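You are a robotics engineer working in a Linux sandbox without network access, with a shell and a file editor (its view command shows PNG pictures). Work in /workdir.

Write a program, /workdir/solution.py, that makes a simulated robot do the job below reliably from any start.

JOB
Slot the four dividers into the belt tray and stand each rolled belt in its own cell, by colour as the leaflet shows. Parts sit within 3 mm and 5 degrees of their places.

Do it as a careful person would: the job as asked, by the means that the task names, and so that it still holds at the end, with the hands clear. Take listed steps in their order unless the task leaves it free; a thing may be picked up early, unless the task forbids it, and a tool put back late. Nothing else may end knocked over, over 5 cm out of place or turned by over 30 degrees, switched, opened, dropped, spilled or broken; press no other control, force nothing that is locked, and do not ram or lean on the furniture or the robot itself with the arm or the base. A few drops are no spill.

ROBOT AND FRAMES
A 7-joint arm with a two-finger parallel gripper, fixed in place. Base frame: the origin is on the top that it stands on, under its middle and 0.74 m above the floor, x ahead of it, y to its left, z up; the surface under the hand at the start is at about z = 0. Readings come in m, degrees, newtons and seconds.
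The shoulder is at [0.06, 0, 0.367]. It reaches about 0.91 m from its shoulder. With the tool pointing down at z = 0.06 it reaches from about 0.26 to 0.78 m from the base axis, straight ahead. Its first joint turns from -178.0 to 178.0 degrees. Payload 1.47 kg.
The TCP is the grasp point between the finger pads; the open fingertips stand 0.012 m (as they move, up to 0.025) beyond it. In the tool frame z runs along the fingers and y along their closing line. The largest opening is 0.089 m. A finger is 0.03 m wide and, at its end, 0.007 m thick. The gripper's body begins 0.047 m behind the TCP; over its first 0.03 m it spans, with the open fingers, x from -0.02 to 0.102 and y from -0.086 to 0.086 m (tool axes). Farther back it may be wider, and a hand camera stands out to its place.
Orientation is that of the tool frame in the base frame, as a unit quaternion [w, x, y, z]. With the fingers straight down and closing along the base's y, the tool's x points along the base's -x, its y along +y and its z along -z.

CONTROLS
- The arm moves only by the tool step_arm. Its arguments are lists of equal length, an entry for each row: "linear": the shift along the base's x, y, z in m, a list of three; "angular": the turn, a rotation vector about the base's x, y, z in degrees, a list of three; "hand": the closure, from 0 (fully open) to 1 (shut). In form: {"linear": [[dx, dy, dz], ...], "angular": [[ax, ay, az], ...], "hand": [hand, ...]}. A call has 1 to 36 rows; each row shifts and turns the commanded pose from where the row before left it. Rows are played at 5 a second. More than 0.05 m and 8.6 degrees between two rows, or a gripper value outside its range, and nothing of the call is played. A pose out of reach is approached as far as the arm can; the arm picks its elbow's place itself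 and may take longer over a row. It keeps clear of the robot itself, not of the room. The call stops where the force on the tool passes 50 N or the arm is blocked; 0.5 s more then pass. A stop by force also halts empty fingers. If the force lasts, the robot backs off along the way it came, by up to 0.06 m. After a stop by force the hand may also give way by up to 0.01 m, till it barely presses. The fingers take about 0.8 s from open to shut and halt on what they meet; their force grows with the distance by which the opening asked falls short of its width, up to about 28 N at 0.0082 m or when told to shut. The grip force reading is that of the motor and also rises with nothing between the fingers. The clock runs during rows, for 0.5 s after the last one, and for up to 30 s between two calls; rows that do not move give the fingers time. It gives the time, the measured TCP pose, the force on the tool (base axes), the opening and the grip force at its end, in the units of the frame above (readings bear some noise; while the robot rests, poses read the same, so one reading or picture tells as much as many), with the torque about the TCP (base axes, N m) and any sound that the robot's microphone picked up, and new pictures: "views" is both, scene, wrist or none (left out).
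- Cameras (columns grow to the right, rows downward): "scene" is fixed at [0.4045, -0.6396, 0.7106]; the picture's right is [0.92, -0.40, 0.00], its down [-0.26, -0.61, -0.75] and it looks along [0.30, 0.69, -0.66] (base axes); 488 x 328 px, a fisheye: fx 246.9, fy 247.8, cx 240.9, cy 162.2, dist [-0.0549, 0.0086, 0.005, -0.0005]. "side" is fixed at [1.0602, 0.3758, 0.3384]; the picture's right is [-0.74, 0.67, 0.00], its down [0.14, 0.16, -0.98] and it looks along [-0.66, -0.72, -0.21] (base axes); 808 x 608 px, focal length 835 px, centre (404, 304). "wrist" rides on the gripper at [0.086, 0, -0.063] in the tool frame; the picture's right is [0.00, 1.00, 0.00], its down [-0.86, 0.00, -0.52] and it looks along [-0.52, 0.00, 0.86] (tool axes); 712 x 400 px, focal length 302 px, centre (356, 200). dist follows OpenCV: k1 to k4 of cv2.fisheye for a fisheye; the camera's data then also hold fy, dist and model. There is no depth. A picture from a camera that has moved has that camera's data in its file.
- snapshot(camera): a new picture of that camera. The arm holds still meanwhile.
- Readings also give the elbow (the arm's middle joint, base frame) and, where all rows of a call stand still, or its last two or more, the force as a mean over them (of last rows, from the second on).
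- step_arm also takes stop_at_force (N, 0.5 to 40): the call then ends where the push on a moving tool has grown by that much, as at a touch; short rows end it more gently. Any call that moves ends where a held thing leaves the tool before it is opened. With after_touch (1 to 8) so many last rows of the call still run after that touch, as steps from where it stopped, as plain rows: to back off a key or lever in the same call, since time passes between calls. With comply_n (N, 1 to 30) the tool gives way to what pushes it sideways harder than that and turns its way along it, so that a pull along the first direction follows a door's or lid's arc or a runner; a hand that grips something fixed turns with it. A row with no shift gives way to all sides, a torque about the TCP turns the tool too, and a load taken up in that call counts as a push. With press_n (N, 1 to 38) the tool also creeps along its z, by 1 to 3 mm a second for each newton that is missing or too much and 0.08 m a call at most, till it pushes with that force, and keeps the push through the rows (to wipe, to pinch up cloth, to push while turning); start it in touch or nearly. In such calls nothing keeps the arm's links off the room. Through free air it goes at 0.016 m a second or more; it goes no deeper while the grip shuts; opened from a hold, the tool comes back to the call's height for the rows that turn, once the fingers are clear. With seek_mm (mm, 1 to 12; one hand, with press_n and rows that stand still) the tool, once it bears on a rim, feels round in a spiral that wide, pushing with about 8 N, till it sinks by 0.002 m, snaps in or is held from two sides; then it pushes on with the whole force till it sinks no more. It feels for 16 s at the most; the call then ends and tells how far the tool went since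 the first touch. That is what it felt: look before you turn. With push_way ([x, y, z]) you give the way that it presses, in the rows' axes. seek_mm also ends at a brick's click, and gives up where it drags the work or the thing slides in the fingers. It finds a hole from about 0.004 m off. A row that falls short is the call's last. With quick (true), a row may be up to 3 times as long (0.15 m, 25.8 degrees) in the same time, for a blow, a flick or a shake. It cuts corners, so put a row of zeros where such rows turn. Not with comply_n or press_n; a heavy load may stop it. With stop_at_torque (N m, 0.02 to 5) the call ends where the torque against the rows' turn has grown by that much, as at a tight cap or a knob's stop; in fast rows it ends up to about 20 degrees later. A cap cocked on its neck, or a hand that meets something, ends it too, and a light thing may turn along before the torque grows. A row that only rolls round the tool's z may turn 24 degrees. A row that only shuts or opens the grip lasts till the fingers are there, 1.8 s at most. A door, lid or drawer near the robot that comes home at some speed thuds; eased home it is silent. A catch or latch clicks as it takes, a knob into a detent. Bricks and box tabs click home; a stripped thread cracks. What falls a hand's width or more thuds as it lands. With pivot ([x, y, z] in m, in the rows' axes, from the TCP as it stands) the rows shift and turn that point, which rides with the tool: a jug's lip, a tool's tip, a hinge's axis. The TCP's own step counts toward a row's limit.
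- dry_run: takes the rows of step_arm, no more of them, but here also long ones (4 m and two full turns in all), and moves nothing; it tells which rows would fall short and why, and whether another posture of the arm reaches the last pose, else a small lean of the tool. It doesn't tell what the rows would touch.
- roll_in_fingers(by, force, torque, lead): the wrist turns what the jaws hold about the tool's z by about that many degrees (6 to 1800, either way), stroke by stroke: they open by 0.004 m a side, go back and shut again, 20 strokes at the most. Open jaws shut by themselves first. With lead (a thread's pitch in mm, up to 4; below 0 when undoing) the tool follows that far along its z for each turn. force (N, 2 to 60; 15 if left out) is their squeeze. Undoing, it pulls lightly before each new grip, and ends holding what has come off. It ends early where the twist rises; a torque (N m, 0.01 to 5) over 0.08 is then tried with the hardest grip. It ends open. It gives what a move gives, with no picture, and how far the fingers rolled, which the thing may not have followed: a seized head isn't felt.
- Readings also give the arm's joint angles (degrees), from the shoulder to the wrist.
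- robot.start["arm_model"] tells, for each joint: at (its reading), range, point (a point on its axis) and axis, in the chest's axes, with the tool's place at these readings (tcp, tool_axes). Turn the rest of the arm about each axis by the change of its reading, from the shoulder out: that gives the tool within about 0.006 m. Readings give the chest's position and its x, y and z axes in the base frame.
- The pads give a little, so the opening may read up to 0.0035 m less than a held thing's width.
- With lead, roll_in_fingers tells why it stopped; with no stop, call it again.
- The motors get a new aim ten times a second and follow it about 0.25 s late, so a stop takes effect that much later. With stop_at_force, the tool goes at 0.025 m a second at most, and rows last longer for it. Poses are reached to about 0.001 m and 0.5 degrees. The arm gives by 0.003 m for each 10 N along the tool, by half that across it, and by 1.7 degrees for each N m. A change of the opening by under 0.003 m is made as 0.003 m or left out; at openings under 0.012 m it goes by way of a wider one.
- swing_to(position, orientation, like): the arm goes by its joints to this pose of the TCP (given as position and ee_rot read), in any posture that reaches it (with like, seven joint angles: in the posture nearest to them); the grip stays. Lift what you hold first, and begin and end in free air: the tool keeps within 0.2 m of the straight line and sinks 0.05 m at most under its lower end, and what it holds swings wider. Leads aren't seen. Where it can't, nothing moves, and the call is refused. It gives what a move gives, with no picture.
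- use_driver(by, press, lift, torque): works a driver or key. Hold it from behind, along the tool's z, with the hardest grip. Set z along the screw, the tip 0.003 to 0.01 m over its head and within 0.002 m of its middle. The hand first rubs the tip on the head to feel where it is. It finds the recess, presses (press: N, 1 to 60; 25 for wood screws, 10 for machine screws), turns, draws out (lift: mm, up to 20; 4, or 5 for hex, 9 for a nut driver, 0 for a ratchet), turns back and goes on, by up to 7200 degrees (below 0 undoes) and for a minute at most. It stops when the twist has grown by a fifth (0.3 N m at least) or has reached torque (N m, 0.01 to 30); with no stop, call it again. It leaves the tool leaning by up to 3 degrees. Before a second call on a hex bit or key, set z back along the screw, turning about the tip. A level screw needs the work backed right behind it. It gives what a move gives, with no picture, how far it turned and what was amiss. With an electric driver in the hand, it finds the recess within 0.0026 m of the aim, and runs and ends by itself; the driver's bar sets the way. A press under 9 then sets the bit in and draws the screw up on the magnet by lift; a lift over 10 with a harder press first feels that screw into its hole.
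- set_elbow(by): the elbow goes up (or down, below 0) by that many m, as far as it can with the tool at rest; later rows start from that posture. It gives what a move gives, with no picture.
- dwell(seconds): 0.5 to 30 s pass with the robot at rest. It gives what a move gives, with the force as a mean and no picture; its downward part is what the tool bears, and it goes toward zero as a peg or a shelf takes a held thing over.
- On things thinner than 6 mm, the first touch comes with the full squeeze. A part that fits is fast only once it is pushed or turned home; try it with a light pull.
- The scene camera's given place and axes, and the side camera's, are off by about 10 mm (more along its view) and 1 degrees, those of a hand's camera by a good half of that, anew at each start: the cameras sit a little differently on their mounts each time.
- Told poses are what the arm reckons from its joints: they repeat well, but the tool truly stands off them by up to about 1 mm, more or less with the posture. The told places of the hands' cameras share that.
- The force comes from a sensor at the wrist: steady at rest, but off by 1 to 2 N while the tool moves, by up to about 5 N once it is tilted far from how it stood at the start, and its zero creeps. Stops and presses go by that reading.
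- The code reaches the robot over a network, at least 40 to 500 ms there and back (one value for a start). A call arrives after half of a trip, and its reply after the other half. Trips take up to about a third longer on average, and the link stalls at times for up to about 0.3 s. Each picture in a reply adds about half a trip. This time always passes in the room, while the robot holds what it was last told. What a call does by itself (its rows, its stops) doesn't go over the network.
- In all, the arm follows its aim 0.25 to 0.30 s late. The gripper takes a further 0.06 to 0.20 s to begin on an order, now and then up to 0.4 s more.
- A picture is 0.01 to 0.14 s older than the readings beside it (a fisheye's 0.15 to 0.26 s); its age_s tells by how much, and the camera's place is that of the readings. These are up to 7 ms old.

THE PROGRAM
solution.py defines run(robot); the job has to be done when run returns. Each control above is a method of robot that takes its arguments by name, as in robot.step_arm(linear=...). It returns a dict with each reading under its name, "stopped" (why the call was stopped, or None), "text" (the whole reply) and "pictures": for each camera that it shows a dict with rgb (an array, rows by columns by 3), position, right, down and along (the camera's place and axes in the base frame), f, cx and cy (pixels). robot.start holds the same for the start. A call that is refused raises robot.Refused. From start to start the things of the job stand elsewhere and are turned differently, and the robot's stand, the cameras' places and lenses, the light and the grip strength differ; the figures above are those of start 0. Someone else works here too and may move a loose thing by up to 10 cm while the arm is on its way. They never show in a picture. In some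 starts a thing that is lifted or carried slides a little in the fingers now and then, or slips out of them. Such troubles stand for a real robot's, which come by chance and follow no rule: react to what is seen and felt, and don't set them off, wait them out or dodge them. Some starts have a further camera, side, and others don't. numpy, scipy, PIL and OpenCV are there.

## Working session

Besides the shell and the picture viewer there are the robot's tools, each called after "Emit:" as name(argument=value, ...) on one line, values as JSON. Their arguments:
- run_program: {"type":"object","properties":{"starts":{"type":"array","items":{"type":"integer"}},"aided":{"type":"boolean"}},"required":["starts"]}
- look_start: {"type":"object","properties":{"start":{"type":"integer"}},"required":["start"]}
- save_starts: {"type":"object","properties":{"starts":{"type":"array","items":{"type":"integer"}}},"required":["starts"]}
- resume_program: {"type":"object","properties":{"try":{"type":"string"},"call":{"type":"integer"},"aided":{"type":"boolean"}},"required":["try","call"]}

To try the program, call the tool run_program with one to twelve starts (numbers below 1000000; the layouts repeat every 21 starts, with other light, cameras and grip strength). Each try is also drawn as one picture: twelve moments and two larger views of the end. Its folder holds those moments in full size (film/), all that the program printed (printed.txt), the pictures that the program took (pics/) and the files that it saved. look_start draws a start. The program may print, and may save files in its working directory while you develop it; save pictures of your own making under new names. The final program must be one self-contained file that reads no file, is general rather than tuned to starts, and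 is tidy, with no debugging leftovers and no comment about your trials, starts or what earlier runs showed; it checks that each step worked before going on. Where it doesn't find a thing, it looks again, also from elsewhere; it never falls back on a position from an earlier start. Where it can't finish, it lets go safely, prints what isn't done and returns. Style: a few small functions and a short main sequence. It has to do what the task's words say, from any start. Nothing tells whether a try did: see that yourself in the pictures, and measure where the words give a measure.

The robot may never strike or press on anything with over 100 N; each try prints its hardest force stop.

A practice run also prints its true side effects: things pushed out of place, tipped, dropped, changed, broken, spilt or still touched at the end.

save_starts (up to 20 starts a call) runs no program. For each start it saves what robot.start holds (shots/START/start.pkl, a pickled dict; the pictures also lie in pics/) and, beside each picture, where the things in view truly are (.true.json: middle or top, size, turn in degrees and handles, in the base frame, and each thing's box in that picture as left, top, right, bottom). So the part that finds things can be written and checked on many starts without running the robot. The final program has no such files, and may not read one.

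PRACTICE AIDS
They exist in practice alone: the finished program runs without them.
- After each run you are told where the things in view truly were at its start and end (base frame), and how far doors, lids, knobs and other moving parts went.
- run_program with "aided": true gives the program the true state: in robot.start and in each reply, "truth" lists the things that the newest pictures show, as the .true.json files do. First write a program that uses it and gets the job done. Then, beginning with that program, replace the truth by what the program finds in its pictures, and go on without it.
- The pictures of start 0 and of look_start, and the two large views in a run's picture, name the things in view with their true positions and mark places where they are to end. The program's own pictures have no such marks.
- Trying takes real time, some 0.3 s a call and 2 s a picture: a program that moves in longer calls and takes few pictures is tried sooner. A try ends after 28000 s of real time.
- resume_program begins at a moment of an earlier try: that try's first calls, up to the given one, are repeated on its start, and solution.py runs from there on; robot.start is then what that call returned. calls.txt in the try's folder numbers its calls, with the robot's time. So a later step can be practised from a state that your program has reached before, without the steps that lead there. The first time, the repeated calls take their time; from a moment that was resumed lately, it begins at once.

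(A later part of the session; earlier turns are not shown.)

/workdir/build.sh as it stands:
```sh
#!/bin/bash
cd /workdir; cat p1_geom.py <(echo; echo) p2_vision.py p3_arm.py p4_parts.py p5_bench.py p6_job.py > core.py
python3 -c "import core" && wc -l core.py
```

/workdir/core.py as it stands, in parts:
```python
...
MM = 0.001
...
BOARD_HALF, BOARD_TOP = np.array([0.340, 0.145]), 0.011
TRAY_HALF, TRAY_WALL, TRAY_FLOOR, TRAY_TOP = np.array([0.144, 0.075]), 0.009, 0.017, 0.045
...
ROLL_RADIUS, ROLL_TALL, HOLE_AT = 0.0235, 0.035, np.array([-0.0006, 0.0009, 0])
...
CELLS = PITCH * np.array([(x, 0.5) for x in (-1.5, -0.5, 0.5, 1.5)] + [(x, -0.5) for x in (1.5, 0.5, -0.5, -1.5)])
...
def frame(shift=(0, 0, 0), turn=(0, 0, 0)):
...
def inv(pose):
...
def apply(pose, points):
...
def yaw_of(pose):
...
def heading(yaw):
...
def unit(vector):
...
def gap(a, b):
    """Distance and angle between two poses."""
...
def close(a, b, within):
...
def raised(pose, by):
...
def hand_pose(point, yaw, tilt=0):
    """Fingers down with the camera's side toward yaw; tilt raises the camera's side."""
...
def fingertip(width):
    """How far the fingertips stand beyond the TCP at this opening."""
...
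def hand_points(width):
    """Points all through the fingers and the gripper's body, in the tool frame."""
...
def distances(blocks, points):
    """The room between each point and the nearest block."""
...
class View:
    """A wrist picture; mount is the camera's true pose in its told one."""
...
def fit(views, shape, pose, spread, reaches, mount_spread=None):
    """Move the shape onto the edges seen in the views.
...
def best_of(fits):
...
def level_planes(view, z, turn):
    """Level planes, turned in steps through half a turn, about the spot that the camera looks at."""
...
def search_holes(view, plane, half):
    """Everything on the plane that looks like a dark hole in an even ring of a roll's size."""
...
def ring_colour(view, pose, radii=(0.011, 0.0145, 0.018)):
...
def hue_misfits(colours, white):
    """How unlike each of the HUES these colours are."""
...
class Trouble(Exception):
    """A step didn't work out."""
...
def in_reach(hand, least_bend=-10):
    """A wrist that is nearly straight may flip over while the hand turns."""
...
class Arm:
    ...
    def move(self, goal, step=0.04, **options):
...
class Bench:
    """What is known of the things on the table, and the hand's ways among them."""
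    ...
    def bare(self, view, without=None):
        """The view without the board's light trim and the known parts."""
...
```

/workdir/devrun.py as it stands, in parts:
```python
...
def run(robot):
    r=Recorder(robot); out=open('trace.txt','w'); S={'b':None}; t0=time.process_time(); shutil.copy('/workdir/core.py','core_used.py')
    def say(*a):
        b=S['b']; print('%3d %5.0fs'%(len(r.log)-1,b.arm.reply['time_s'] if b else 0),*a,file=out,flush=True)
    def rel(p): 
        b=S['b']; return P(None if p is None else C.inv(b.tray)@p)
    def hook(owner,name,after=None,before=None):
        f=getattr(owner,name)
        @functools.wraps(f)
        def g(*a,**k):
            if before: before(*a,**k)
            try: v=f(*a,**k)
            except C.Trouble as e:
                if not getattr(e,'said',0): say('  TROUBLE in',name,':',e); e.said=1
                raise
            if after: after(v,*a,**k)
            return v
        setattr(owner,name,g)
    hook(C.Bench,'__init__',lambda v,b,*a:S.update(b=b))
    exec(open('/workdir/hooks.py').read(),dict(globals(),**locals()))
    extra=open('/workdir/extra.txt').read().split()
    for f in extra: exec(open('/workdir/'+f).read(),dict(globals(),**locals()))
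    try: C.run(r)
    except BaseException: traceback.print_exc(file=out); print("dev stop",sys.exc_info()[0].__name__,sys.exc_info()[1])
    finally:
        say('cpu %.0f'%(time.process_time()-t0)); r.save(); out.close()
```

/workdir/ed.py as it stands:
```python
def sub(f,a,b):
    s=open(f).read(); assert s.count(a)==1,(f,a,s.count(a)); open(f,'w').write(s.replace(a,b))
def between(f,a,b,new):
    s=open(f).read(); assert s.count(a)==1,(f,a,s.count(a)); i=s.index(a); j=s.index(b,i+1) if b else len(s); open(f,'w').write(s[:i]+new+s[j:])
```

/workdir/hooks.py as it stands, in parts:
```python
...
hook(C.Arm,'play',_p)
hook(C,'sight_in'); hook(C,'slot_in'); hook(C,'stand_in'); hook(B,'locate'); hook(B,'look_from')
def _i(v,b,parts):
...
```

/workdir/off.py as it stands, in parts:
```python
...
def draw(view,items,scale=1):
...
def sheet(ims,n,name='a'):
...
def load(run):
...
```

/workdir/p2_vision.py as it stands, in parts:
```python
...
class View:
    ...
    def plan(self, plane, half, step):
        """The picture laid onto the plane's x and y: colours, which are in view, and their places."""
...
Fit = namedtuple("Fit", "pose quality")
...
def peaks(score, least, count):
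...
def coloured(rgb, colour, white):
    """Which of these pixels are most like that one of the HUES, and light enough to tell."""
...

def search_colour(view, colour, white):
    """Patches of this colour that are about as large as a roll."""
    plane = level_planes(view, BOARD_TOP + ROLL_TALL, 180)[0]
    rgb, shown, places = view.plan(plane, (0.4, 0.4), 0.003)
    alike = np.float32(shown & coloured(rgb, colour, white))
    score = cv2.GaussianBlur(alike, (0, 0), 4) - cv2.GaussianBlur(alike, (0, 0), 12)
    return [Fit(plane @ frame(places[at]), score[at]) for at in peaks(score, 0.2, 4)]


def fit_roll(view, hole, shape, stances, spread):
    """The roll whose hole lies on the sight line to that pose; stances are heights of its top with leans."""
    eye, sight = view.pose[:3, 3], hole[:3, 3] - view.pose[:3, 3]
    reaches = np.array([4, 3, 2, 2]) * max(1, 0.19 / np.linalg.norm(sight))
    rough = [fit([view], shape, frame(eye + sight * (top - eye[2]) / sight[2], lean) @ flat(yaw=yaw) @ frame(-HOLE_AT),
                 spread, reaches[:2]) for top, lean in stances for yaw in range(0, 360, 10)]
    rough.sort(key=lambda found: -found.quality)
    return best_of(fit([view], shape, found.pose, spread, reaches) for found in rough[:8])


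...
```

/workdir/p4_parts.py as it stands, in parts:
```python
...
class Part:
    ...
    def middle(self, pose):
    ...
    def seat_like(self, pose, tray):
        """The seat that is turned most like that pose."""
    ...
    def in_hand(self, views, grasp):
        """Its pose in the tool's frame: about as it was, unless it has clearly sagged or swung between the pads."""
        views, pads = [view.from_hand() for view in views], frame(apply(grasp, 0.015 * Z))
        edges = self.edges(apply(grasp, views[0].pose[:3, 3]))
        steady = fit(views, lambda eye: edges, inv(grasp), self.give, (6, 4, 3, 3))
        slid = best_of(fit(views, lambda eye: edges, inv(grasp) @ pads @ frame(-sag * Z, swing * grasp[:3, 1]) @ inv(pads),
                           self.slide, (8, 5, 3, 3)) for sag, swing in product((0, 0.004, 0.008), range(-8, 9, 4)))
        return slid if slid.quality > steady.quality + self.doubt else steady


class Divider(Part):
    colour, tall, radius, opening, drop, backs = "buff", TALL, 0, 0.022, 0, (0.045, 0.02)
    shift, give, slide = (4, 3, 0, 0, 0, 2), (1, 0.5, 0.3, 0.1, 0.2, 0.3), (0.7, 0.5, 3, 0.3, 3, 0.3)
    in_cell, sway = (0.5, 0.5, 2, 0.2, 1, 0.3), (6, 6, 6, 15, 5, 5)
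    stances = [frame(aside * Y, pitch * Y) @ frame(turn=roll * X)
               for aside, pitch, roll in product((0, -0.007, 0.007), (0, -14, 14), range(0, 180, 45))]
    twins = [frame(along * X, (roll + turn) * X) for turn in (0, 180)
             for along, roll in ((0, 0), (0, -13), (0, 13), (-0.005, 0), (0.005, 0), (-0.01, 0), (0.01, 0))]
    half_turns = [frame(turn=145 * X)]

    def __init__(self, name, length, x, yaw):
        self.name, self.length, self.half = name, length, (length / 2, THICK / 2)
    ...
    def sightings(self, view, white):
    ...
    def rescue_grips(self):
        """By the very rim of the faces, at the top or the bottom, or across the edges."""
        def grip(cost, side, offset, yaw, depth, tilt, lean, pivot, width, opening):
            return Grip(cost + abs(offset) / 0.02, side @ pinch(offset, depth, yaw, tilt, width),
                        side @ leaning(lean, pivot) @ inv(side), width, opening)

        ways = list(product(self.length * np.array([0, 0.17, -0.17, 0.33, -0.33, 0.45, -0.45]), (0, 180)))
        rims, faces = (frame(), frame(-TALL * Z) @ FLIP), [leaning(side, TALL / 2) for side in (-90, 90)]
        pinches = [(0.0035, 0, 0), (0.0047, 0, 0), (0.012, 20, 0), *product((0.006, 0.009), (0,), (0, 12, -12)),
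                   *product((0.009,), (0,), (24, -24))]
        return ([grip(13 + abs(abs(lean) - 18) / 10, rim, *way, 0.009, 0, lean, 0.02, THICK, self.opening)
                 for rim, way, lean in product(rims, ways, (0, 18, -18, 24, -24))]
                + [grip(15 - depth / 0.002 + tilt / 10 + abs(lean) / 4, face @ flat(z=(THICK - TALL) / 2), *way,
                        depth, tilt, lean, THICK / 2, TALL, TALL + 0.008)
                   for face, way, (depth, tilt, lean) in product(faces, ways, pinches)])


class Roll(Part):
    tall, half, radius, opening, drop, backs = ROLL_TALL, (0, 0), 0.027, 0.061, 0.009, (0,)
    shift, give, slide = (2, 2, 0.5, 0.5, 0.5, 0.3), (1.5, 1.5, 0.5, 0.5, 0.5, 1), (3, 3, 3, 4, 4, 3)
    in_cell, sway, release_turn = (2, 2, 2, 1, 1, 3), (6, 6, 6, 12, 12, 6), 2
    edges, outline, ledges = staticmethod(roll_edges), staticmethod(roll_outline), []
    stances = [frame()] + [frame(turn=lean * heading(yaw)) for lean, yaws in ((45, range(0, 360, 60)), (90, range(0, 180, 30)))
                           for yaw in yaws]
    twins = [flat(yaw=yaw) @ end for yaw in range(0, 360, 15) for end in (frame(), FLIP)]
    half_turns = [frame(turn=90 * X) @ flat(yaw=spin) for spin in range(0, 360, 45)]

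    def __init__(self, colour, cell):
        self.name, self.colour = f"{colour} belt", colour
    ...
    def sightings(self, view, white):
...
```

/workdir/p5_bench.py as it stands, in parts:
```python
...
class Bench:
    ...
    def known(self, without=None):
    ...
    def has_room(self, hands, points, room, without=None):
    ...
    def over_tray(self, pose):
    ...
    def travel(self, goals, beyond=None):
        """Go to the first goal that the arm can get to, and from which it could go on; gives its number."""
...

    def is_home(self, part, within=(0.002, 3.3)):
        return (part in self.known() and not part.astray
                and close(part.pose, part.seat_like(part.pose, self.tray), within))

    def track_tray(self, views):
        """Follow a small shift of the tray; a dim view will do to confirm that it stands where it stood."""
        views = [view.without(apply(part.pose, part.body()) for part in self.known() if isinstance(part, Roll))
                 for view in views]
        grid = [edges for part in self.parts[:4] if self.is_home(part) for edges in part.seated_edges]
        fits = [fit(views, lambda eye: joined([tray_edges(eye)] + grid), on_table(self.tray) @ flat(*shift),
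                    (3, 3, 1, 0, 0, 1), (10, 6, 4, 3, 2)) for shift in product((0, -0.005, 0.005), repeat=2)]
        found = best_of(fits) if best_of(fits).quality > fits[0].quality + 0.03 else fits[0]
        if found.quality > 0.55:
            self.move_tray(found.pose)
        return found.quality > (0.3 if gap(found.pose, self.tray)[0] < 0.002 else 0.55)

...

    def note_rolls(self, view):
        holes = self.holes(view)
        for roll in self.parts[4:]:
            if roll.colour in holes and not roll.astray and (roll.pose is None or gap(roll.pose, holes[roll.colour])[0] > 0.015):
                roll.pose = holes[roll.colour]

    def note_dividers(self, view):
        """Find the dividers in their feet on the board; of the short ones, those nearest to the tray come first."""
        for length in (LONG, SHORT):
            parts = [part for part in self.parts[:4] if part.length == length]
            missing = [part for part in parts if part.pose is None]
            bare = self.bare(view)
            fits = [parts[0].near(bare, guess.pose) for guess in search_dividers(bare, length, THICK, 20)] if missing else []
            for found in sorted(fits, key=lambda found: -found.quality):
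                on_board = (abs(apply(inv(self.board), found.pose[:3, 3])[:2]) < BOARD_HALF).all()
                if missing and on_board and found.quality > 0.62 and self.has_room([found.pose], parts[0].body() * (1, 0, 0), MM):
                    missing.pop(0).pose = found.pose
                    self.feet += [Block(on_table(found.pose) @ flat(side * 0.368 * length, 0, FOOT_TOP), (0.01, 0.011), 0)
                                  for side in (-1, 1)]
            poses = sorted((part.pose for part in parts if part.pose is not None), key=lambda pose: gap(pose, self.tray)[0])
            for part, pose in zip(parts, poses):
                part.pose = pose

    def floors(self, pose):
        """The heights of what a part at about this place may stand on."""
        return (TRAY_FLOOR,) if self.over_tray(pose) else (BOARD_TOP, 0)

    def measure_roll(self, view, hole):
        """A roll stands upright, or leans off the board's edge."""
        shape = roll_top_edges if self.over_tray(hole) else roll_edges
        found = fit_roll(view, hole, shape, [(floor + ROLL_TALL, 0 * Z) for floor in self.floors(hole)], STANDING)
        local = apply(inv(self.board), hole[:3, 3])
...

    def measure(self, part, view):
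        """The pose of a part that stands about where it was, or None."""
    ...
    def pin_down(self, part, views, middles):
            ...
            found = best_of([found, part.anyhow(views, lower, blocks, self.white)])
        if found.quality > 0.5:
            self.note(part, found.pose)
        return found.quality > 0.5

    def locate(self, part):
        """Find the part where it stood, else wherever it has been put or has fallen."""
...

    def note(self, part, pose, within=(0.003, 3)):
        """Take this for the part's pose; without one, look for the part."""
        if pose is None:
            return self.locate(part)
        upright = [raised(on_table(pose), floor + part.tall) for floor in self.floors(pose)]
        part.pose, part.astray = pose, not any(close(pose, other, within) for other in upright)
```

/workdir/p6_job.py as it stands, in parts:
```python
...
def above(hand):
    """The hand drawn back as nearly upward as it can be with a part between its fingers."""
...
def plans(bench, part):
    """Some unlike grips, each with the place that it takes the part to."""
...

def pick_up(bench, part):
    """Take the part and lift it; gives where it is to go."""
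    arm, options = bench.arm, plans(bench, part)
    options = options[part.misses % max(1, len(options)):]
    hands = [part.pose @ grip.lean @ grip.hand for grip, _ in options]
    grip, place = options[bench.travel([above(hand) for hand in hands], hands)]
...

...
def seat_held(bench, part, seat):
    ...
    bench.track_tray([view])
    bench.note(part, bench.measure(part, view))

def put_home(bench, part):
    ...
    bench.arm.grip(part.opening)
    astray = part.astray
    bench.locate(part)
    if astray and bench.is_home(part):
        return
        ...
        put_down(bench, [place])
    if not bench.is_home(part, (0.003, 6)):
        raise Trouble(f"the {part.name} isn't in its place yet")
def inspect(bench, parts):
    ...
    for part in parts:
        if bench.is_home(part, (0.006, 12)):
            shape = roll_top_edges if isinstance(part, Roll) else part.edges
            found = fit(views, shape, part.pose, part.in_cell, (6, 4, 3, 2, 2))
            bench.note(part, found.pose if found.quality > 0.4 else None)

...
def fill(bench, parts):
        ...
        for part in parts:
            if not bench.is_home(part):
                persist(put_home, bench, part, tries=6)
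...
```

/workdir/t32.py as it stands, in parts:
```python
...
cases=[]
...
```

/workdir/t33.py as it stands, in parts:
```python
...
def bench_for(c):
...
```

```bash
cd /workdir && python3 - <<'EOF'
from ed import *
between('p5_bench.py','    def floors(','    def measure_roll(','''    def floors(self, pose):
        """The heights of what a part at about this place may stand on."""
        if self.over_tray(pose):
            return [TRAY_FLOOR]
        beyond = (abs(apply(inv(self.board), pose[:3, 3])[:2]) - BOARD_HALF).max()
        return [BOARD_TOP] * int(beyond < 0.02) + [0] * int(beyond > -0.02)

''')
between('p4_parts.py','        slid = best_of(fit(views, lambda','\n\nclass Divider','''        starts = [inv(grasp) @ pads @ frame(-sag * Z, swing * grasp[:3, 1]) @ inv(pads)
                  for sag, swing in product((0, 0.004, 0.008), range(-8, 9, 4))]
        fits = [fit(views, lambda eye: edges, start, self.slide, (8, 5, 3, 3)) for start in starts]
        slid = best_of(found for found in fits if close(found.pose, inv(grasp), (0.02, 11)))
        return slid if slid.quality > steady.quality + self.doubt else steady
''')
between('p5_bench.py','    def is_home(','    def track_tray(','''    def is_home(self, part, slack=1):
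        return (part in self.known() and not part.astray
                and close(part.pose, part.seat_like(part.pose, self.tray), slack * np.array(part.tolerance)))

''')
sub('p4_parts.py','in_cell, sway = (0.5, 0.5, 2, 0.2, 1, 0.3), (6, 6, 6, 15, 5, 5)','in_cell, sway, tolerance = (0.5, 0.5, 2, 0.2, 1, 0.3), (6, 6, 6, 15, 5, 5), (0.0028, 2)')
sub('p4_parts.py','in_cell, sway, release_turn = (2, 2, 2, 1, 1, 3), (6, 6, 6, 12, 12, 6), 2','in_cell, sway, tolerance, release_turn = (2, 2, 2, 1, 1, 3), (6, 6, 6, 12, 12, 6), (0.002, 3.3), 2')
sub('p6_job.py','bench.is_home(part, (0.003, 6))','bench.is_home(part, 1.5)')
sub('p6_job.py','bench.is_home(part, (0.006, 12))','bench.is_home(part, 3)')
sub('p4_parts.py','0.33, -0.33, 0.45, -0.45]','0.33, -0.33, 0.45, -0.45]')
sub('p6_job.py','''def pick_up(bench, part):
    """Take the part and lift it; gives where it is to go."""
    arm, options = bench.arm, plans(bench, part)
    options = options[part.misses % max(1, len(options)):]
''','''def drag_clear(bench, part):
    """Press on the part with shut fingers, and draw it toward where there is most room."""
    arm, blocks, body = bench.arm, bench.blocks(part), apply(part.pose, part.body())
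    yaws = yaw_of(bench.tray) + np.arange(0, 360, 90)

    def room(way):
        points = np.vstack([body * (1, 1, 0) + 0.035 * Z + share * way for share in (0.3, 0.6, 1)])
        return np.minimum(distances(blocks, points), 0.02).sum()

    way = max((far * heading(yaw) for far in (0.018, 0.03) for yaw in yaws), key=room)
    top = np.r_[part.middle(part.pose)[:2, 3], body[:, 2].max() + fingertip(0)]
    hands = [hand_pose(top + aside * unit(way), yaw) for aside in (0, 0.004, 0.008) for yaw in yaws]
    hands = [hand for hand in hands if in_reach(hand) and bench.has_room([hand, frame(way) @ hand], hand_points(0), MM, part)]
    arm.grip(0)
    hand = hands[bench.travel([above(hand) for hand in hands], hands)]
    if not arm.move(raised(hand, -0.007), 0.003, stop_at_force=3):
        arm.move(raised(arm.aim, -0.0015))
        arm.move(frame(way) @ arm.aim, 0.003, stop_at_force=15)
    arm.move(above(arm.aim))
    part.astray = True


def pick_up(bench, part):
    """Take the part and lift it; gives where it is to go."""
    arm, options = bench.arm, plans(bench, part)
    if not options:
        if not bench.is_home(part, 3):
            drag_clear(bench, part)
        raise Trouble(f"the fingers didn't get round the {part.name}")
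    options = options[part.misses % len(options):]
''')
sub('hooks.py',"hook(C,'sight_in');","hook(C,'drag_clear',None,lambda b,p:say('  DRAG')); hook(C,'sight_in');")
EOF
./build.sh; f(){ grep -E "PART.*astray|TROUBLE|PIN|PUT|plans [0-9] \((1[0-9]|[2-9])|plans 0|OFF|travel took|SHORT" runs/$1/trace.txt | cut -c1-${2:-130}; }; for s in 401 402 403; do echo == $s; f 019_start$s | grep -v "PART"; done
```

```text
1485 core.py
== 401
 68   124s   TROUBLE in check_grip : the left short divider slipped out
 86   158s   PIN True 4 [-189.0 89.7 39.3 y-89.8 t0.2]  q0.78 TRUE d[ 0.8 -0.7  0.5] tilt 0 yaw 90
235   401s   TROUBLE in check_grip : the red belt slipped out
256   440s   PIN True 4 [123.9 136.3 16.5 y78.1 t165.0] astray q0.74 TRUE d[-0.4  0.4 -0.6] tilt 164 yaw 79
256   440s   plans 4 (7.5 w47 [-5.4 1.1 -32.6 y-11.0 t160.0] l0 -> [100.2 -166.1 27.1 y89.9 t90.0]) (8.2 w47 [-3.6 -4.2 -32.6 y49.
263   482s   PUT DOWN 1 [100.2 -166.1 27.1 y89.9 t90.0]
268   496s   TROUBLE in put_home : the red belt isn't in its place yet
288   529s   PIN True 4 [104.1 -166.6 27.4 y102.3 t89.7] astray q0.75 TRUE d[ 0.6 -0.1  2.3] tilt 90 yaw 180
288   529s   plans 3 (6.0 w47 [-13.7 2.7 -9.4 y-11.0 t60.0] l0 -> [0.2 -166.0 35.1 y89.9 t0.0]) (7.7 w47 [-18.4 9.0 -9.2 y-26.0 t6
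295   554s   PUT DOWN 1 [0.2 -166.0 35.1 y89.9 t0.0]
300   564s   TROUBLE in put_home : the red belt isn't in its place yet
360   660s   TROUBLE in check_grip : the white belt slipped out
387   716s   PIN False 4 [213.8 73.8 45.2 y132.4 t0.0] astray q0.28 
406   763s   TROUBLE in travel : the hand can't get there
406   763s   TROUBLE in travel : the hand can't get there
406   763s   TROUBLE in travel : the hand can't get there
406   763s   PIN True 1 [-638.7 80.9 59.4 y-35.5 t95.0] astray q0.56 TRUE d[870.  -12.4  31.8] tilt 0 yaw 121
406   763s   plans 0
406   763s   TROUBLE in travel : the hand can't get there
406   763s   TROUBLE in travel : the hand can't get there
406   763s   TROUBLE in travel : the hand can't get there
438   865s   PIN True 4 [233.5 82.7 45.6 y120.9 t0.2]  q0.83 TRUE d[-0.5  1.8 -1. ] tilt 0 yaw 121
509   996s   inspect brown belt [-1.51  5.07 -5.82] [  -0.     -0.   -119.09] OFF
509   996s   inspect yellow belt [-1.87  1.67 -0.03] [ 0.24  0.15 -0.04] OFF
513  1000s   plans 4 (2.9 w47 [0.0 0.0 17.9 y-26.0 t0.0] l0 -> [-34.5 34.5 61.0 y-61.0 t0.0])
533  1030s   plans 4 (2.9 w47 [0.0 0.0 17.9 y-26.0 t0.0] l0 -> [103.5 34.5 61.0 y-61.0 t0.0])
541  1043s   TROUBLE in check_grip : the yellow belt slipped out
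558  1074s   PIN True 4 [102.3 42.2 51.7 y-64.3 t0.3]  q0.78 TRUE d[ 0.5 -2.5 -0.8] tilt 0 yaw -64
558  1074s   plans 4 (3.8 w47 [0.0 0.0 17.9 y-86.0 t0.0] l0 -> [103.5 34.5 61.0 y-61.0 t0.0])
== 402
 40    97s   TROUBLE in check_grip : the long divider slipped out
 58   140s   PIN True 4 [32.6 27.9 61.0 y-178.9 t7.1] astray q0.72 TRUE d[ 0.4 -0.6  0.2] tilt 7 yaw 1
105   232s   TROUBLE in check_grip : the left short divider slipped out
124   271s   PIN True 4 [-203.6 89.9 23.3 y-110.1 t87.9] astray q0.80 TRUE d[ 0.5 -0.5 -0.2] tilt 90 yaw 70
124   271s   plans 3 (10.5 w28 [0.0 18.6 -14.0 y0.0 t90.0] l0 -> [34.5 -86.0 48.0 y0.0 t90.0]) (10.5 w28 [-0.0 18.6 -14.0 y180.0 t
133   297s   PUT DOWN 1 [34.5 -86.0 48.0 y0.0 t90.0]
138   312s   TROUBLE in put_home : the left short divider isn't in its place yet
154   345s   PIN True 4 [34.7 -86.2 48.4 y-180.0 t87.4] astray q0.80 TRUE d[ 0.1  0.3 -0.2] tilt 90 yaw 180
154   345s   plans 5 (14.2 w6 [23.6 0.0 16.0 y0.0 t0.0] l18 -> [-69.0 -0.0 45.0 y90.0 t0.0]) (10.5 w28 [0.0 -18.6 -14.0 y0.0 t90.0
216   470s   TROUBLE in check_grip : the right short divider slipped out
235   507s   PIN True 4 [-249.7 77.5 14.4 y-90.1 t88.0] astray q0.75 TRUE d[-0.4  0.1  0. ] tilt 90 yaw 90
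235   507s   plans 2 (13.2 w28 [0.0 -24.1 -14.0 y0.0 t90.0] l0 -> [-34.5 -86.0 48.0 y180.0 t90.0]) (13.2 w28 [-0.0 -24.1 -14.0 y18
243   531s   PUT DOWN 1 [-34.5 -86.0 48.0 y180.0 t90.0]
248   542s   TROUBLE in put_home : the right short divider isn't in its place yet
264   574s   PIN True 4 [-35.6 -85.2 48.0 y179.6 t89.3] astray q0.78 TRUE d[ 0.2  0.5 -0.1] tilt 90 yaw -0
264   574s   plans 5 (14.2 w6 [23.6 0.0 16.0 y0.0 t0.0] l18 -> [69.0 0.0 45.0 y90.0 t0.0]) (10.5 w28 [0.0 -18.6 -14.0 y0.0 t90.0] 
315   673s   TROUBLE in put_home : the purple belt isn't in its place yet
320   680s   plans 4 (2.9 w47 [0.0 0.0 17.9 y-26.0 t0.0] l0 -> [-103.5 34.5 61.0 y-61.0 t0.0])
356   746s   PIN False 4 [-21.8 56.8 46.0 y135.0 t0.0]  q0.24 
375   791s   PIN True 4 [-296.0 -125.7 41.9 y11.6 t25.3] astray q0.75 TRUE d[ 2.   0.2 -0.1] tilt 25 yaw 11
== 403
105   228s   TROUBLE in check_grip : the middle short divider slipped out
124   267s   PIN True 4 [-75.2 10.4 47.3 y92.1 t90.3] astray q0.76 TRUE d[ 0.9  0.3 -0.6] tilt 90 yaw 92
124   267s   plans 3 (13.2 w28 [-0.0 24.1 -14.0 y180.0 t90.0] l0 -> [-34.5 -86.0 48.0 y0.0 t90.0]) (16.4 w28 [62.6 24.1 -14.0 y0.0
132   291s   PUT DOWN 1 [-34.5 -86.0 48.0 y0.0 t90.0]
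137   303s   TROUBLE in put_home : the middle short divider isn't in its place yet
153   340s   PIN True 4 [-34.8 -86.2 48.7 y179.9 t87.9] astray q0.82 TRUE d[-0.2  0.   0.3] tilt 90 yaw 0
153   340s   plans 5 (14.2 w6 [23.6 0.0 16.0 y0.0 t0.0] l18 -> [0.0 0.0 45.0 y90.0 t0.0]) (10.5 w28 [0.0 -18.6 -14.0 y0.0 t90.0] l
194   435s   plans 3 (6.0 w6 [-34.6 0.0 12.0 y-0.0 t25.0] l4 -> [69.0 0.0 45.0 y90.0 t0.0])
208   463s   TROUBLE in check_grip : the right short divider slipped out
228   503s   PIN True 4 [-147.3 50.1 14.9 y90.3 t87.0] astray q0.73 TRUE d[-0.2 -0.6  0.3] tilt 90 yaw 90
228   503s   plans 1 (15.5 w28 [45.9 24.1 -14.0 y180.0 t90.0] l0 -> [-34.5 -86.0 48.0 y-0.0 t90.0])
237   531s   PUT DOWN 1 [-34.5 -86.0 48.0 y-0.0 t90.0]
242   543s   TROUBLE in put_home : the right short divider isn't in its place yet
258   578s   PIN True 4 [-34.9 -86.1 48.6 y180.0 t88.0] astray q0.83 TRUE d[-0.4  0.1  0.2] tilt 90 yaw 0
258   578s   plans 5 (14.2 w6 [23.6 0.0 16.0 y0.0 t0.0] l18 -> [69.0 -0.0 45.0 y90.0 t0.0]) (10.5 w28 [0.0 -18.6 -14.0 y0.0 t90.0]
367   798s   TROUBLE in check_grip : the red belt slipped out
387   841s   PIN True 4 [160.1 117.0 46.1 y-154.4 t0.6]  q0.78 TRUE d[ 0.5 -2.7 -0.5] tilt 0 yaw -155
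493  1066s   TROUBLE in put_home : the blue belt isn't in its place yet
498  1074s   plans 4 (2.9 w47 [0.0 0.0 17.9 y-26.0 t0.0] l0 -> [-103.5 -34.5 61.0 y-61.0 t0.0])
526  1128s   inspect brown belt [ 1.21 -0.24  0.34] [-0.02  0.09 -3.56] OFF
530  1134s   plans 4 (2.9 w47 [0.0 0.0 17.9 y-26.0 t0.0] l0 -> [-34.5 34.5 61.0 y-61.0 t0.0])
```

```bash
cd /workdir && g(){ awk -v a=$2 -v b=$3 '$1>=a && $1<=b' runs/$1/trace.txt | cut -c1-${4:-150}; }; g 019_start401 352 438; echo; g 019_start402 303 392; python3 tr.py 019_start401 360 388 white | grep white | cut -c1-200
```

```text
353   649s   hover d [0.27 0.1  0.01] [-0.03  0.06  0.09] q0.83
355   653s     play True 6 dz -0.2 [-0.1, 0.0, 0.3] [-0.03, -0.01, 0.0] 
357   656s   picked w 0.0465 [0.0, 0.2, -0.2] [-84.6, 11.0, 7.4, 148.2, -4.3, 21.2, 55.4]
360   660s     play False  dz -0.1 [-0.1, 0.1, 0.3] [-0.04, -0.01, 0.01] stopped in row 1: the held thing left the tool (de
360   660s   TROUBLE in check_grip : the white belt slipped out
364   666s   tray True [420.9 -256.2 -0.2 y-179.9 t0.0] q0.82
364   666s == PART white belt astray
368   671s   sight None
371   682s   sight [-18.1 196.5 30.2 y-174.4 t0.0]
384   710s   unwind [-35.3, -23.4, -0.1, 136.8, 0.1, 41.7, -0.1]
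387   716s   PIN False 4 [213.8 73.8 45.2 y132.4 t0.0] astray q0.28 
391   730s   sight None
397   742s   sight None
403   751s   sight None
406   763s   sight [-669.2 118.7 30.2 y176.1 t0.0]
406   763s   TROUBLE in travel : the hand can't get there
406   763s   TROUBLE in travel : the hand can't get there
406   763s   TROUBLE in travel : the hand can't get there
406   763s   PIN True 1 [-638.7 80.9 59.4 y-35.5 t95.0] astray q0.56 TRUE d[870.  -12.4  31.8] tilt 0 yaw 121
406   763s   plans 0
406   763s   TROUBLE in travel : the hand can't get there
406   763s == PART white belt astray
406   763s   TROUBLE in travel : the hand can't get there
406   763s   TROUBLE in travel : the hand can't get there
409   800s   sight None
415   812s   sight None
421   820s   sight None
424   832s   sight None
427   842s   sight [233.4 82.6 30.2 y120.8 t0.0]
438   865s   PIN True 4 [233.5 82.7 45.6 y120.9 t0.2]  q0.83 TRUE d[-0.5  1.8 -1. ] tilt 0 yaw 121
438   865s   plans 4 (0.0 w47 [0.0 0.0 9.1 y-26.0 t0.0] l0 -> [34.5 -34.5 61.0 y-61.0 t0.0])

304   656s     play True 6 dz -0.2 [-0.1, 0.3, 0.0] [-0.04, -0.01, 0.0] 
306   660s   picked w 0.0465 [-0.1, -0.1, -0.3] [-69.6, 1.6, 58.5, 163.0, -5.7, 16.3, -144.7]
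309   664s   in_hand d [-0.41  1.13  0.04] [-0.25 -0.    0.34] q0.83
309   664s   tray True [477.2 117.3 0.2 y-135.0 t0.0] q0.85
311   668s     play True 4 dz 0.3 [-0.1, 0.4, -0.3] [-0.05, -0.02, -0.01] 
312   669s     play True 4 dz 0.4 [-0.2, 0.2, -0.3] [-0.03, -0.04, -0.01] 
315   673s   tray True [477.2 117.5 -0.0 y-135.0 t0.0] q0.84
315   673s   measure purple belt [-103.7 34.6 52.0 y-53.7 t0.0] q0.76
315   673s   TROUBLE in put_home : the purple belt isn't in its place yet
315   673s == PART purple belt 
320   680s   measure purple belt [-103.3 34.9 52.0 y-60.7 t0.0] q0.87
320   680s   plans 4 (2.9 w47 [0.0 0.0 17.9 y-26.0 t0.0] l0 -> [-103.5 34.5 61.0 y-61.0 t0.0])
325   688s   hover d [ 0.23 -0.31  0.17] [0.   0.18 0.04] q0.77
327   692s     play True 6 dz -0.1 [-0.4, -0.2, 0.4] [0.04, -0.07, 0.0] 
329   696s   picked w 0.0465 [-0.5, 0.2, -0.4] [21.7, 30.8, -3.8, 112.0, 2.6, 37.2, -122.1]
331   698s   in_hand d [ 0.28  0.81 -0.63] [-0.13 -0.04 -0.06] q0.80
331   698s   tray True [477.2 117.3 0.0 y-135.0 t0.0] q0.83
333   702s     play True 4 dz -0.3 [-0.2, -0.2, 0.0] [0.03, -0.03, -0.01] 
334   704s     play True 4 dz 0.7 [-1.0, -0.3, 2.5] [0.03, -0.08, 0.01] 
337   708s   tray True [477.3 117.3 -0.1 y-135.0 t0.0] q0.83
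337   708s   measure purple belt [-103.8 34.9 52.1 y-63.4 t0.0] q0.84
337   708s == PART brown belt 
341   714s   measure brown belt None q0.00
345   724s   sight [29.9 -80.9 30.1 y-169.9 t0.0]
356   746s   PIN False 4 [-21.8 56.8 46.0 y135.0 t0.0]  q0.24 
360   757s   sight None
363   768s   sight [-297.6 -123.9 30.1 y62.0 t0.0]
375   791s   PIN True 4 [-296.0 -125.7 41.9 y11.6 t25.3] astray q0.75 TRUE d[ 2.   0.2 -0.1] tilt 25 yaw 11
375   791s   plans 4 (0.3 w47 [0.0 0.0 9.1 y-41.0 t0.0] l0 -> [-34.5 34.5 61.0 y-61.0 t0.0]) (0.3 w47 [-0.0 -0.0 9.1 y154.0 t0.0] l0 -> [-34.5 34.5 61
381   814s     play True 6 dz -0.1 [-0.6, 0.8, 0.3] [-0.12, -0.08, -0.02] 
383   817s   picked w 0.0468 [-0.3, 0.9, -0.2] [41.6, 59.5, 6.0, 66.6, -36.1, 59.3, -130.9]
386   823s   in_hand d [ 0.89  0.57 -0.19] [-0.42  0.19 -0.95] q0.71
386   823s   tray True [477.4 117.5 0.2 y-135.0 t0.0] q0.80
388   826s     play True 4 dz 0.6 [-0.6, 0.8, -0.7] [-0.11, -0.1, 0.0] 
389   828s     play True 4 dz -0.1 [-0.7, 0.8, -0.3] [-0.1, -0.1, -0.01] 
392   832s   tray True [477.3 117.3 0.3 y-135.0 t0.0] q0.80
392   832s   measure brown belt [-35.3 36.2 51.7 y-58.6 t0.0] q0.83
392   832s == PART red belt 
364 step_a n1 [440 -221 201 y-119 t31] w0.0 F[-0.1, 0.6, 1.0]  white[ 188 -341   29] y-59.0 t0
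368 step_a n1 [235 -301 241 y-135 t31] w61.2 F[0.1, 0.5, 0.7]  white[ 188 -341   29] y-59.0 t0
371 step_a n1 [172 -350 240 y30 t31] w61.2 F[0.4, 0.5, 0.6]  white[ 188 -341   29] y-59.0 t0
374 step_a n1 [494 -398 106 y-135 t55] w61.2 F[0.3, 0.9, 0.8]  white[ 188 -341   29] y-59.0 t0
381 step_a n1 [419 -377 106 y-75 t55] w61.2 F[0.0, 1.3, 1.9]  white[ 188 -341   29] y-59.0 t0
387 step_a n1 [448 -438 137 y60 t0] w61.2 F[0.0, 0.4, 0.3]  white[ 188 -341   29] y-59.0 t0
```

```bash
cd /workdir && grep stock runs/019_start402/trace.txt; cat >> off.py <<'EOF'
def bench_at(run,call):
    """The bench as saved at or before that call, with the log."""
    log,M=load(run); St=pickle.load(open(f'/workdir/runs/{run}/states.pkl','rb')); d=dict(St[max(k for k in St if k<=call)])
    b=Bench(None); b.parts+=[Roll(n,cell) for n,cell in zip(['purple','brown','red','yellow',None,'white','green','blue'],CELLS) if n]
    for p,(n,pose,astray) in zip(b.parts,d.pop('parts')): p.pose,p.astray=pose,astray
    b.__dict__.update(d); b.views=lambda *ids:[View(log[i][2],d['mount']) for i in ids]; b.log=log
    b.part=lambda key:[p for p in b.parts if key in p.name][0]
    return b
EOF
cat > t40.py <<'EOF'
from off import *
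ims=[]
b=bench_at('019_start401',368); p=b.part('white')
for v in b.views(368,371):
    v=b.bare(v,p); S=p.sightings(v,b.white); t=np.array([.188,-.341,.046])
    print([(round(s.quality,2),((s.pose[:3,3]-t)*1000).round()) for s in S])
    c=ring_colour(v,frame(t)); print(c,b.white,c/b.white,hue_misfits(c,b.white))
    ims.append(draw(v,[]))
b=bench_at('019_start402',337); v,=b.views(341); ims.append(draw(v,[]))
pl=level_planes(v,BOARD_TOP+ROLL_TALL,180)[0]
for h in search_holes(v,pl,0.4): print(h.quality,apply(inv(b.tray),h.pose[:3,3])*1000,hue_misfits(ring_colour(v,h.pose),b.white))
print(inv(b.tray)@b.part('brown').pose)
sheet(ims,2)
EOF
python3 t40.py
```

```text
 21    43s stock lon[  0 140] lef[-190   89] mid[-240   89] rig[-290   89] pur[205  36] bro[-294 -123] red[200 126] yel[241 -53] whi[303 150] gre[288  36] blu[-199  -48]
[(np.float32(0.61), array([-28., 206.,  -0.])), (np.float32(0.54), array([ 350., -103.,   -0.])), (np.float32(0.48), array([ 68., -37.,  -0.])), (np.float32(0.46), array([-4., 77., -0.]))]
[190.12 210.85 223.16] [137.96 149.62 155.72] [1.38 1.41 1.43] [0.59 0.39 0.67 0.57 0.02 0.48 0.45 0.19]
[(np.float32(0.58), array([-281.,  196.,   -0.])), (np.float32(0.5), array([ 322., -194.,   -0.])), (np.float32(0.47), array([-104., -128.,   -0.])), (np.float32(0.46), array([ 235., -104.,   -0.]))]
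[198.4  219.22 231.61] [137.96 149.62 155.72] [1.44 1.47 1.49] [0.59 0.39 0.67 0.56 0.02 0.48 0.45 0.18]
9.953221 [-105.32   35.25   46.05] [0.04 0.65 0.66 1.01 0.55 1.   0.4  0.67]
8.8577585 [-199.    -47.84   46.05] [0.45 0.81 0.97 1.06 0.51 0.78 0.04 0.68]
[[-0.71 -0.71  0.   -0.02]
 [ 0.71 -0.71  0.    0.06]
 [ 0.    0.    1.    0.05]
 [ 0.    0.    0.    1.  ]]
```

View /workdir/v/a.png

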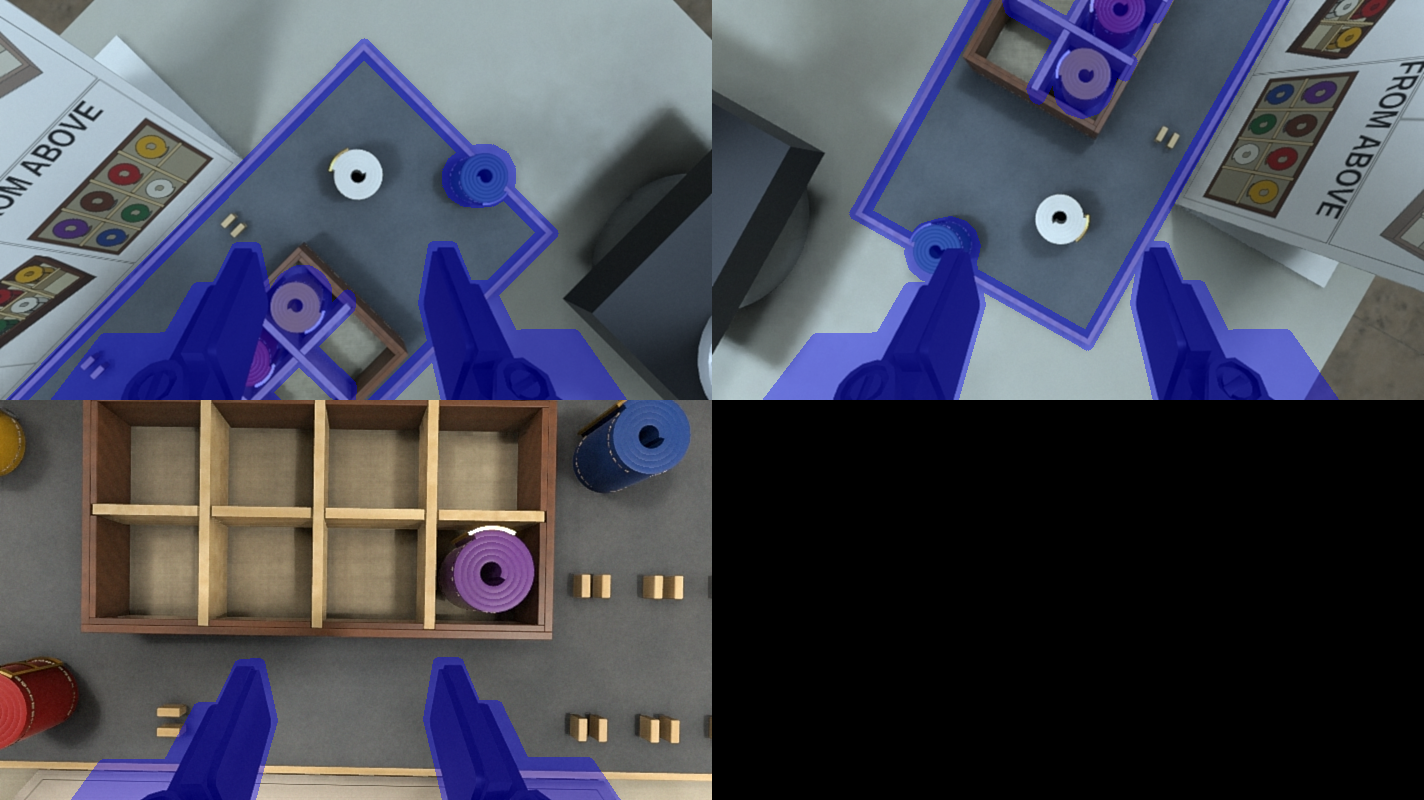

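```bash
cd /workdir && python3 - <<'EOF'
from ed import *
between('p2_vision.py','def search_colour(','def fit_roll(','''def search_colour(view, colour, white):
    """Patches of this colour that are about as large as a roll."""
    plane = level_planes(view, BOARD_TOP + ROLL_TALL, 180)[0]
    rgb, shown, places = view.plan(plane, (0.4, 0.4), 0.003)
    alike = shown & coloured(rgb, colour, white)
    layers = np.float32(np.dstack([alike * rgb.max(-1), shown, alike])) + 1e-4
    small, large = (cv2.GaussianBlur(layers, (0, 0), sigma) for sigma in (4, 12))
    score = small[..., 2] * (1 - large[..., 0] / large[..., 1] / (small[..., 0] / small[..., 1]))
    return [Fit(plane @ frame(places[at]), score[at]) for at in peaks(score, 0.12, 12)]


''')
between('p5_bench.py','    def note_rolls(','    def note_dividers(','''    def note_rolls(self, view):
        """Keep up with where the rolls outside the tray stand."""
        holes = {colour: hole for colour, hole in self.holes(view).items() if not self.over_tray(hole)}
        for roll in self.parts[4:]:
            if roll.colour in holes and not roll.astray and not self.is_home(roll):
                if roll.pose is None or gap(roll.pose, holes[roll.colour])[0] > 0.015:
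                    roll.pose = holes[roll.colour]

''')
sub('p5_bench.py','''        if found.quality > 0.5:
            self.note(part, found.pose)
        return found.quality > 0.5
''','''        if found.quality < 0.5 or len(views) < 2:
            return False
        self.note(part, found.pose)
        return True
''')
sub('p5_bench.py','''    def note(self, part, pose, within=(0.003, 3)):
        """Take this for the part's pose; without one, look for the part."""
        if pose is None:
            return self.locate(part)
''','''    def note(self, part, pose, within=(0.003, 3)):
''')
sub('p5_bench.py','''    def note(self, part, pose, within''','''    def verify(self, part, pose):
        """Take this measured pose for the part's; if there is none or it isn't right, look again more closely."""
        if pose is not None:
            self.note(part, pose)
        if pose is None or not self.is_home(part):
            self.locate(part)

    def note(self, part, pose, within''')
sub('p6_job.py','bench.note(part, bench.measure(part, view))','bench.verify(part, bench.measure(part, view))')
sub('p6_job.py','bench.note(part, found.pose if found.quality > 0.4 else None)','bench.verify(part, found.pose if found.quality > 0.4 else None)')
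sub('p6_job.py','''    astray = part.astray
    bench.locate(part)
    if astray and bench.is_home(part):''','''    bench.locate(part)
    if bench.is_home(part):''')
sub('p6_job.py','if not bench.is_home(part, 1.5):','if not bench.is_home(part):')
sub('p4_parts.py','(0.0028, 2)','(0.003, 2)')
EOF
./build.sh; cat > t40.py <<'EOF'
from t33 import *
def rank(b,p,v,t):
    v=b.bare(v,p); S=p.sightings(v,b.white); eye=v.pose[:3,3]; tt=eye+(t-eye)*(0.046-eye[2])/(t[2]-eye[2])
    return ' '.join('%.2f%s'%(s.quality,'*'*int(np.linalg.norm(s.pose[:3,3]-tt)<0.025)) for s in S[:7])
b=bench_at('019_start401',368); p=b.part('white')
for i in (368,371,391,397,403,409,427): print(i,rank(b,p,b.views(i)[0],np.array([.188,-.341,.03])))
for i,c in enumerate(cases[17:],17):
    b,p=bench_for(c); print(i,p.name,*[rank(b,p,View(r,c['mount']),np.array(c['truth']['centre'])) for r in ([c['first']]+c['views'])[:2]],sep=' | ')
EOF
python3 t40.py
```

```text
1493 core.py
368 0.44 0.42* 0.39 0.39 0.36 0.36 0.34
371 0.42 0.39* 0.38 0.32 0.31 0.30 0.30
391 0.38 0.37 0.36 0.36 0.35 0.30 0.28
397 0.54 0.50* 0.49 0.40 0.40 0.38 0.38
403 0.44 0.41 0.34* 0.34 0.32 0.29 0.29
409 0.39 0.37 0.34 0.32 0.32 0.31 0.29
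427 0.50* 0.34 0.33 0.33 0.29 0.28 0.27
17 | purple belt | 0.55* | 0.57*
18 | brown belt | 0.50* 0.25 0.17 0.14 | 0.48* 0.30 0.29 0.14
19 | red belt | 0.55* 0.25 0.25 | 0.61* 0.35
20 | yellow belt | 0.63* | 0.62*
21 | white belt | 0.38* 0.36 0.36 0.36 0.33 0.29 0.27 | 0.44* 0.25 0.25 0.21 0.21 0.20 0.18
22 | blue belt | 0.63* | 0.64*
23 | purple belt | 0.58* | 0.54*
24 | brown belt | 0.39* 0.31 0.24 0.19 0.19 | 0.63* 0.13
25 | red belt | 0.19* 0.15 | 0.45* 0.31
26 | yellow belt | 0.65* | 0.62*
27 | white belt | 0.43* 0.42 0.34 0.31 0.29 0.28 0.21 | 0.54* 0.45 0.39 0.39 0.38 0.38 0.38
28 | green belt |  | 0.62*
29 | blue belt | 0.60* | 0.56*
```

```bash
cd /workdir && python3 - <<'EOF'
from ed import *
between('p2_vision.py','    alike = shown & coloured(','\n\ndef fit_roll(','''    layers = np.float32(np.dstack([(shown & coloured(rgb, colour, white)) * rgb.max(-1) ** 2, shown])) + 1e-3
    small, large = (cv2.GaussianBlur(layers, (0, 0), sigma) for sigma in (4, 12))
    score = (small[..., 0] - small[..., 1] * large[..., 0] / large[..., 1]) / max(small[..., 0].max(), 30 ** 2)
    return [Fit(plane @ frame(places[at]), score[at]) for at in peaks(score, 0.12, 12)]
''')
EOF
./build.sh; python3 t40.py
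```

```text
1492 core.py
368 0.50* 0.27 0.25 0.23 0.23 0.22 0.21
371 0.62* 0.32 0.27 0.26 0.26 0.25 0.23
391 0.20 0.19 0.17 0.17 0.16 0.14 0.13
397 0.66 0.66 0.58* 0.40 0.38 0.38 0.38
403 0.55* 0.31 0.30 0.29 0.25 0.23 0.22
409 0.21 0.19 0.17 0.17 0.16 0.14 0.14
427 0.31* 0.29 0.28 0.27 0.24 0.21 0.13
17 | purple belt | 0.71* | 0.67*
18 | brown belt | 0.68* 0.25 0.21 0.20 0.18 0.15 | 0.68* 0.41 0.22 0.13 0.13
19 | red belt | 0.74* | 0.72* 0.20
20 | yellow belt | 0.73* | 0.71*
21 | white belt | 0.56* 0.24 0.20 0.20 0.20 0.19 0.18 | 0.55* 0.24 0.22 0.20 0.19 0.18 0.13
22 | blue belt | 0.79* | 0.76*
23 | purple belt | 0.69* | 0.71*
24 | brown belt | 0.66 0.64* 0.58 0.29 0.23 | 0.79*
25 | red belt | 0.86* 0.34 | 0.78* 0.19
26 | yellow belt | 0.73* | 0.72*
27 | white belt | 0.54* 0.24 0.23 0.23 0.20 0.20 0.19 | 0.70* 0.34 0.27 0.24 0.23 0.22 0.22
28 | green belt | 0.28* | 0.80*
29 | blue belt | 0.72* | 0.69*
```

```bash
cd /workdir && : > extra.txt; sed -n 38,44p runs/019_start399/calls.txt | cut -c1-120
```

```text
38 78.9 s dry_run
39 81.7 s step_arm
40 82.5 s step_arm
41 83.9 s step_arm
42 84.6 s dry_run
43 90.7 s step_arm
44 91.5 s step_arm
```

Emit:
resume_program(try="019_start399", call=40, aided=true)

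```text
start 399: the program ran to its end; ended at 1912 s after 595 calls; force stops 0; side effects: none; picture: runs/020_start399/film.png
truly, at the start (base frame, m): long divider middle [0.42, -0.395, 0.025], turned 180.0 degrees; short divider middle [0.61, -0.345, 0.025], turned -90.0 degrees; short divider middle [0.66, -0.345, 0.025], turned -90.0 degrees; short divider middle [0.71, -0.345, 0.025], turned -90.0 degrees; purple belt roll middle [0.215, -0.288, 0.029], turned 120.0 degrees; brown belt roll middle [0.715, -0.181, 0.029], turned 24.0 degrees; red belt roll middle [0.238, -0.387, 0.029], turned -169.0 degrees; yellow belt roll middle [0.181, -0.198, 0.029], turned 97.0 degrees; blue belt roll middle [0.611, -0.168, 0.029], turned -173.0 degrees; green belt roll middle [0.105, -0.299, 0.029], turned 130.0 degrees; white belt roll middle [0.135, -0.398, 0.029], turned -110.0 degrees; belt tray middle [0.42, -0.255, 0.028], turned 180.0 degrees; belt board middle [0.42, -0.29, 0.01], turned 180.0 degrees
truly, at the end (base frame, m): long divider middle [0.401, -0.343, 0.014], turned 180.0 degrees; short divider middle [0.61, -0.345, 0.025], turned -90.0 degrees; short divider middle [0.66, -0.345, 0.025], turned -90.0 degrees; short divider middle [0.71, -0.345, 0.025], turned -90.0 degrees; purple belt roll middle [0.215, -0.288, 0.029], turned 120.0 degrees; brown belt roll middle [0.715, -0.181, 0.029], turned 24.0 degrees; red belt roll middle [0.238, -0.387, 0.029], turned -169.0 degrees; yellow belt roll middle [0.181, -0.198, 0.029], turned 97.0 degrees; blue belt roll middle [0.611, -0.168, 0.029], turned -173.0 degrees; green belt roll middle [0.105, -0.299, 0.029], turned 130.0 degrees; white belt roll middle [0.135, -0.398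, 0.029], turned -110.0 degrees; belt tray middle [0.42, -0.254, 0.028], turned 180.0 degrees; belt board middle [0.42, -0.29, 0.01], turned 180.0 degrees; leaflet middle [0.42, -0.535, 0.133], turned 180.0 degrees
Going on, as the fingers didn't get round the long divider.
Going on, as the fingers didn't get round the long divider.
Going on, as the fingers didn't get round the long divider.
Going on, as the fingers didn't get round the long divider.
Going on, as the fingers didn't get round the long divider.
Going on, as the fingers didn't get round the long divider.
Going on, as the fingers didn't get round the long divider.
Going on, as the fingers didn't get round the long divider.
Going on, as the fingers didn't get round the long divider.
Going on, as the fingers didn't get round the long divider.
Going on, as the fingers didn't get round the long divider.
Going on, as the fingers didn't get round the long divider.
Going on, as the fingers didn't get round the long divider.
Going on, as the fingers didn't get round the long divider.
Going on, as the fingers didn't get round the long divider.
Going on, as the fingers didn't get round the long divider.
Going on, as the fingers didn't get round the long divider.
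Going on, as the fingers didn't get round the long divider.
Going on, as the fingers didn't get round the long divider.
Going on, as the fingers didn't get round the long divider.
Going on, as the fingers didn't get round the long divider.
Going on, as the fingers didn't get round the long divider.
Going on, as the fingers didn't get round the long divider.
Going on, as the fingers didn't get round the long divider.
Not done: long divider, left short divider, middle short divider, right short divider, purple belt, brown belt, red belt, yellow belt, white belt, green belt, blue belt.
```

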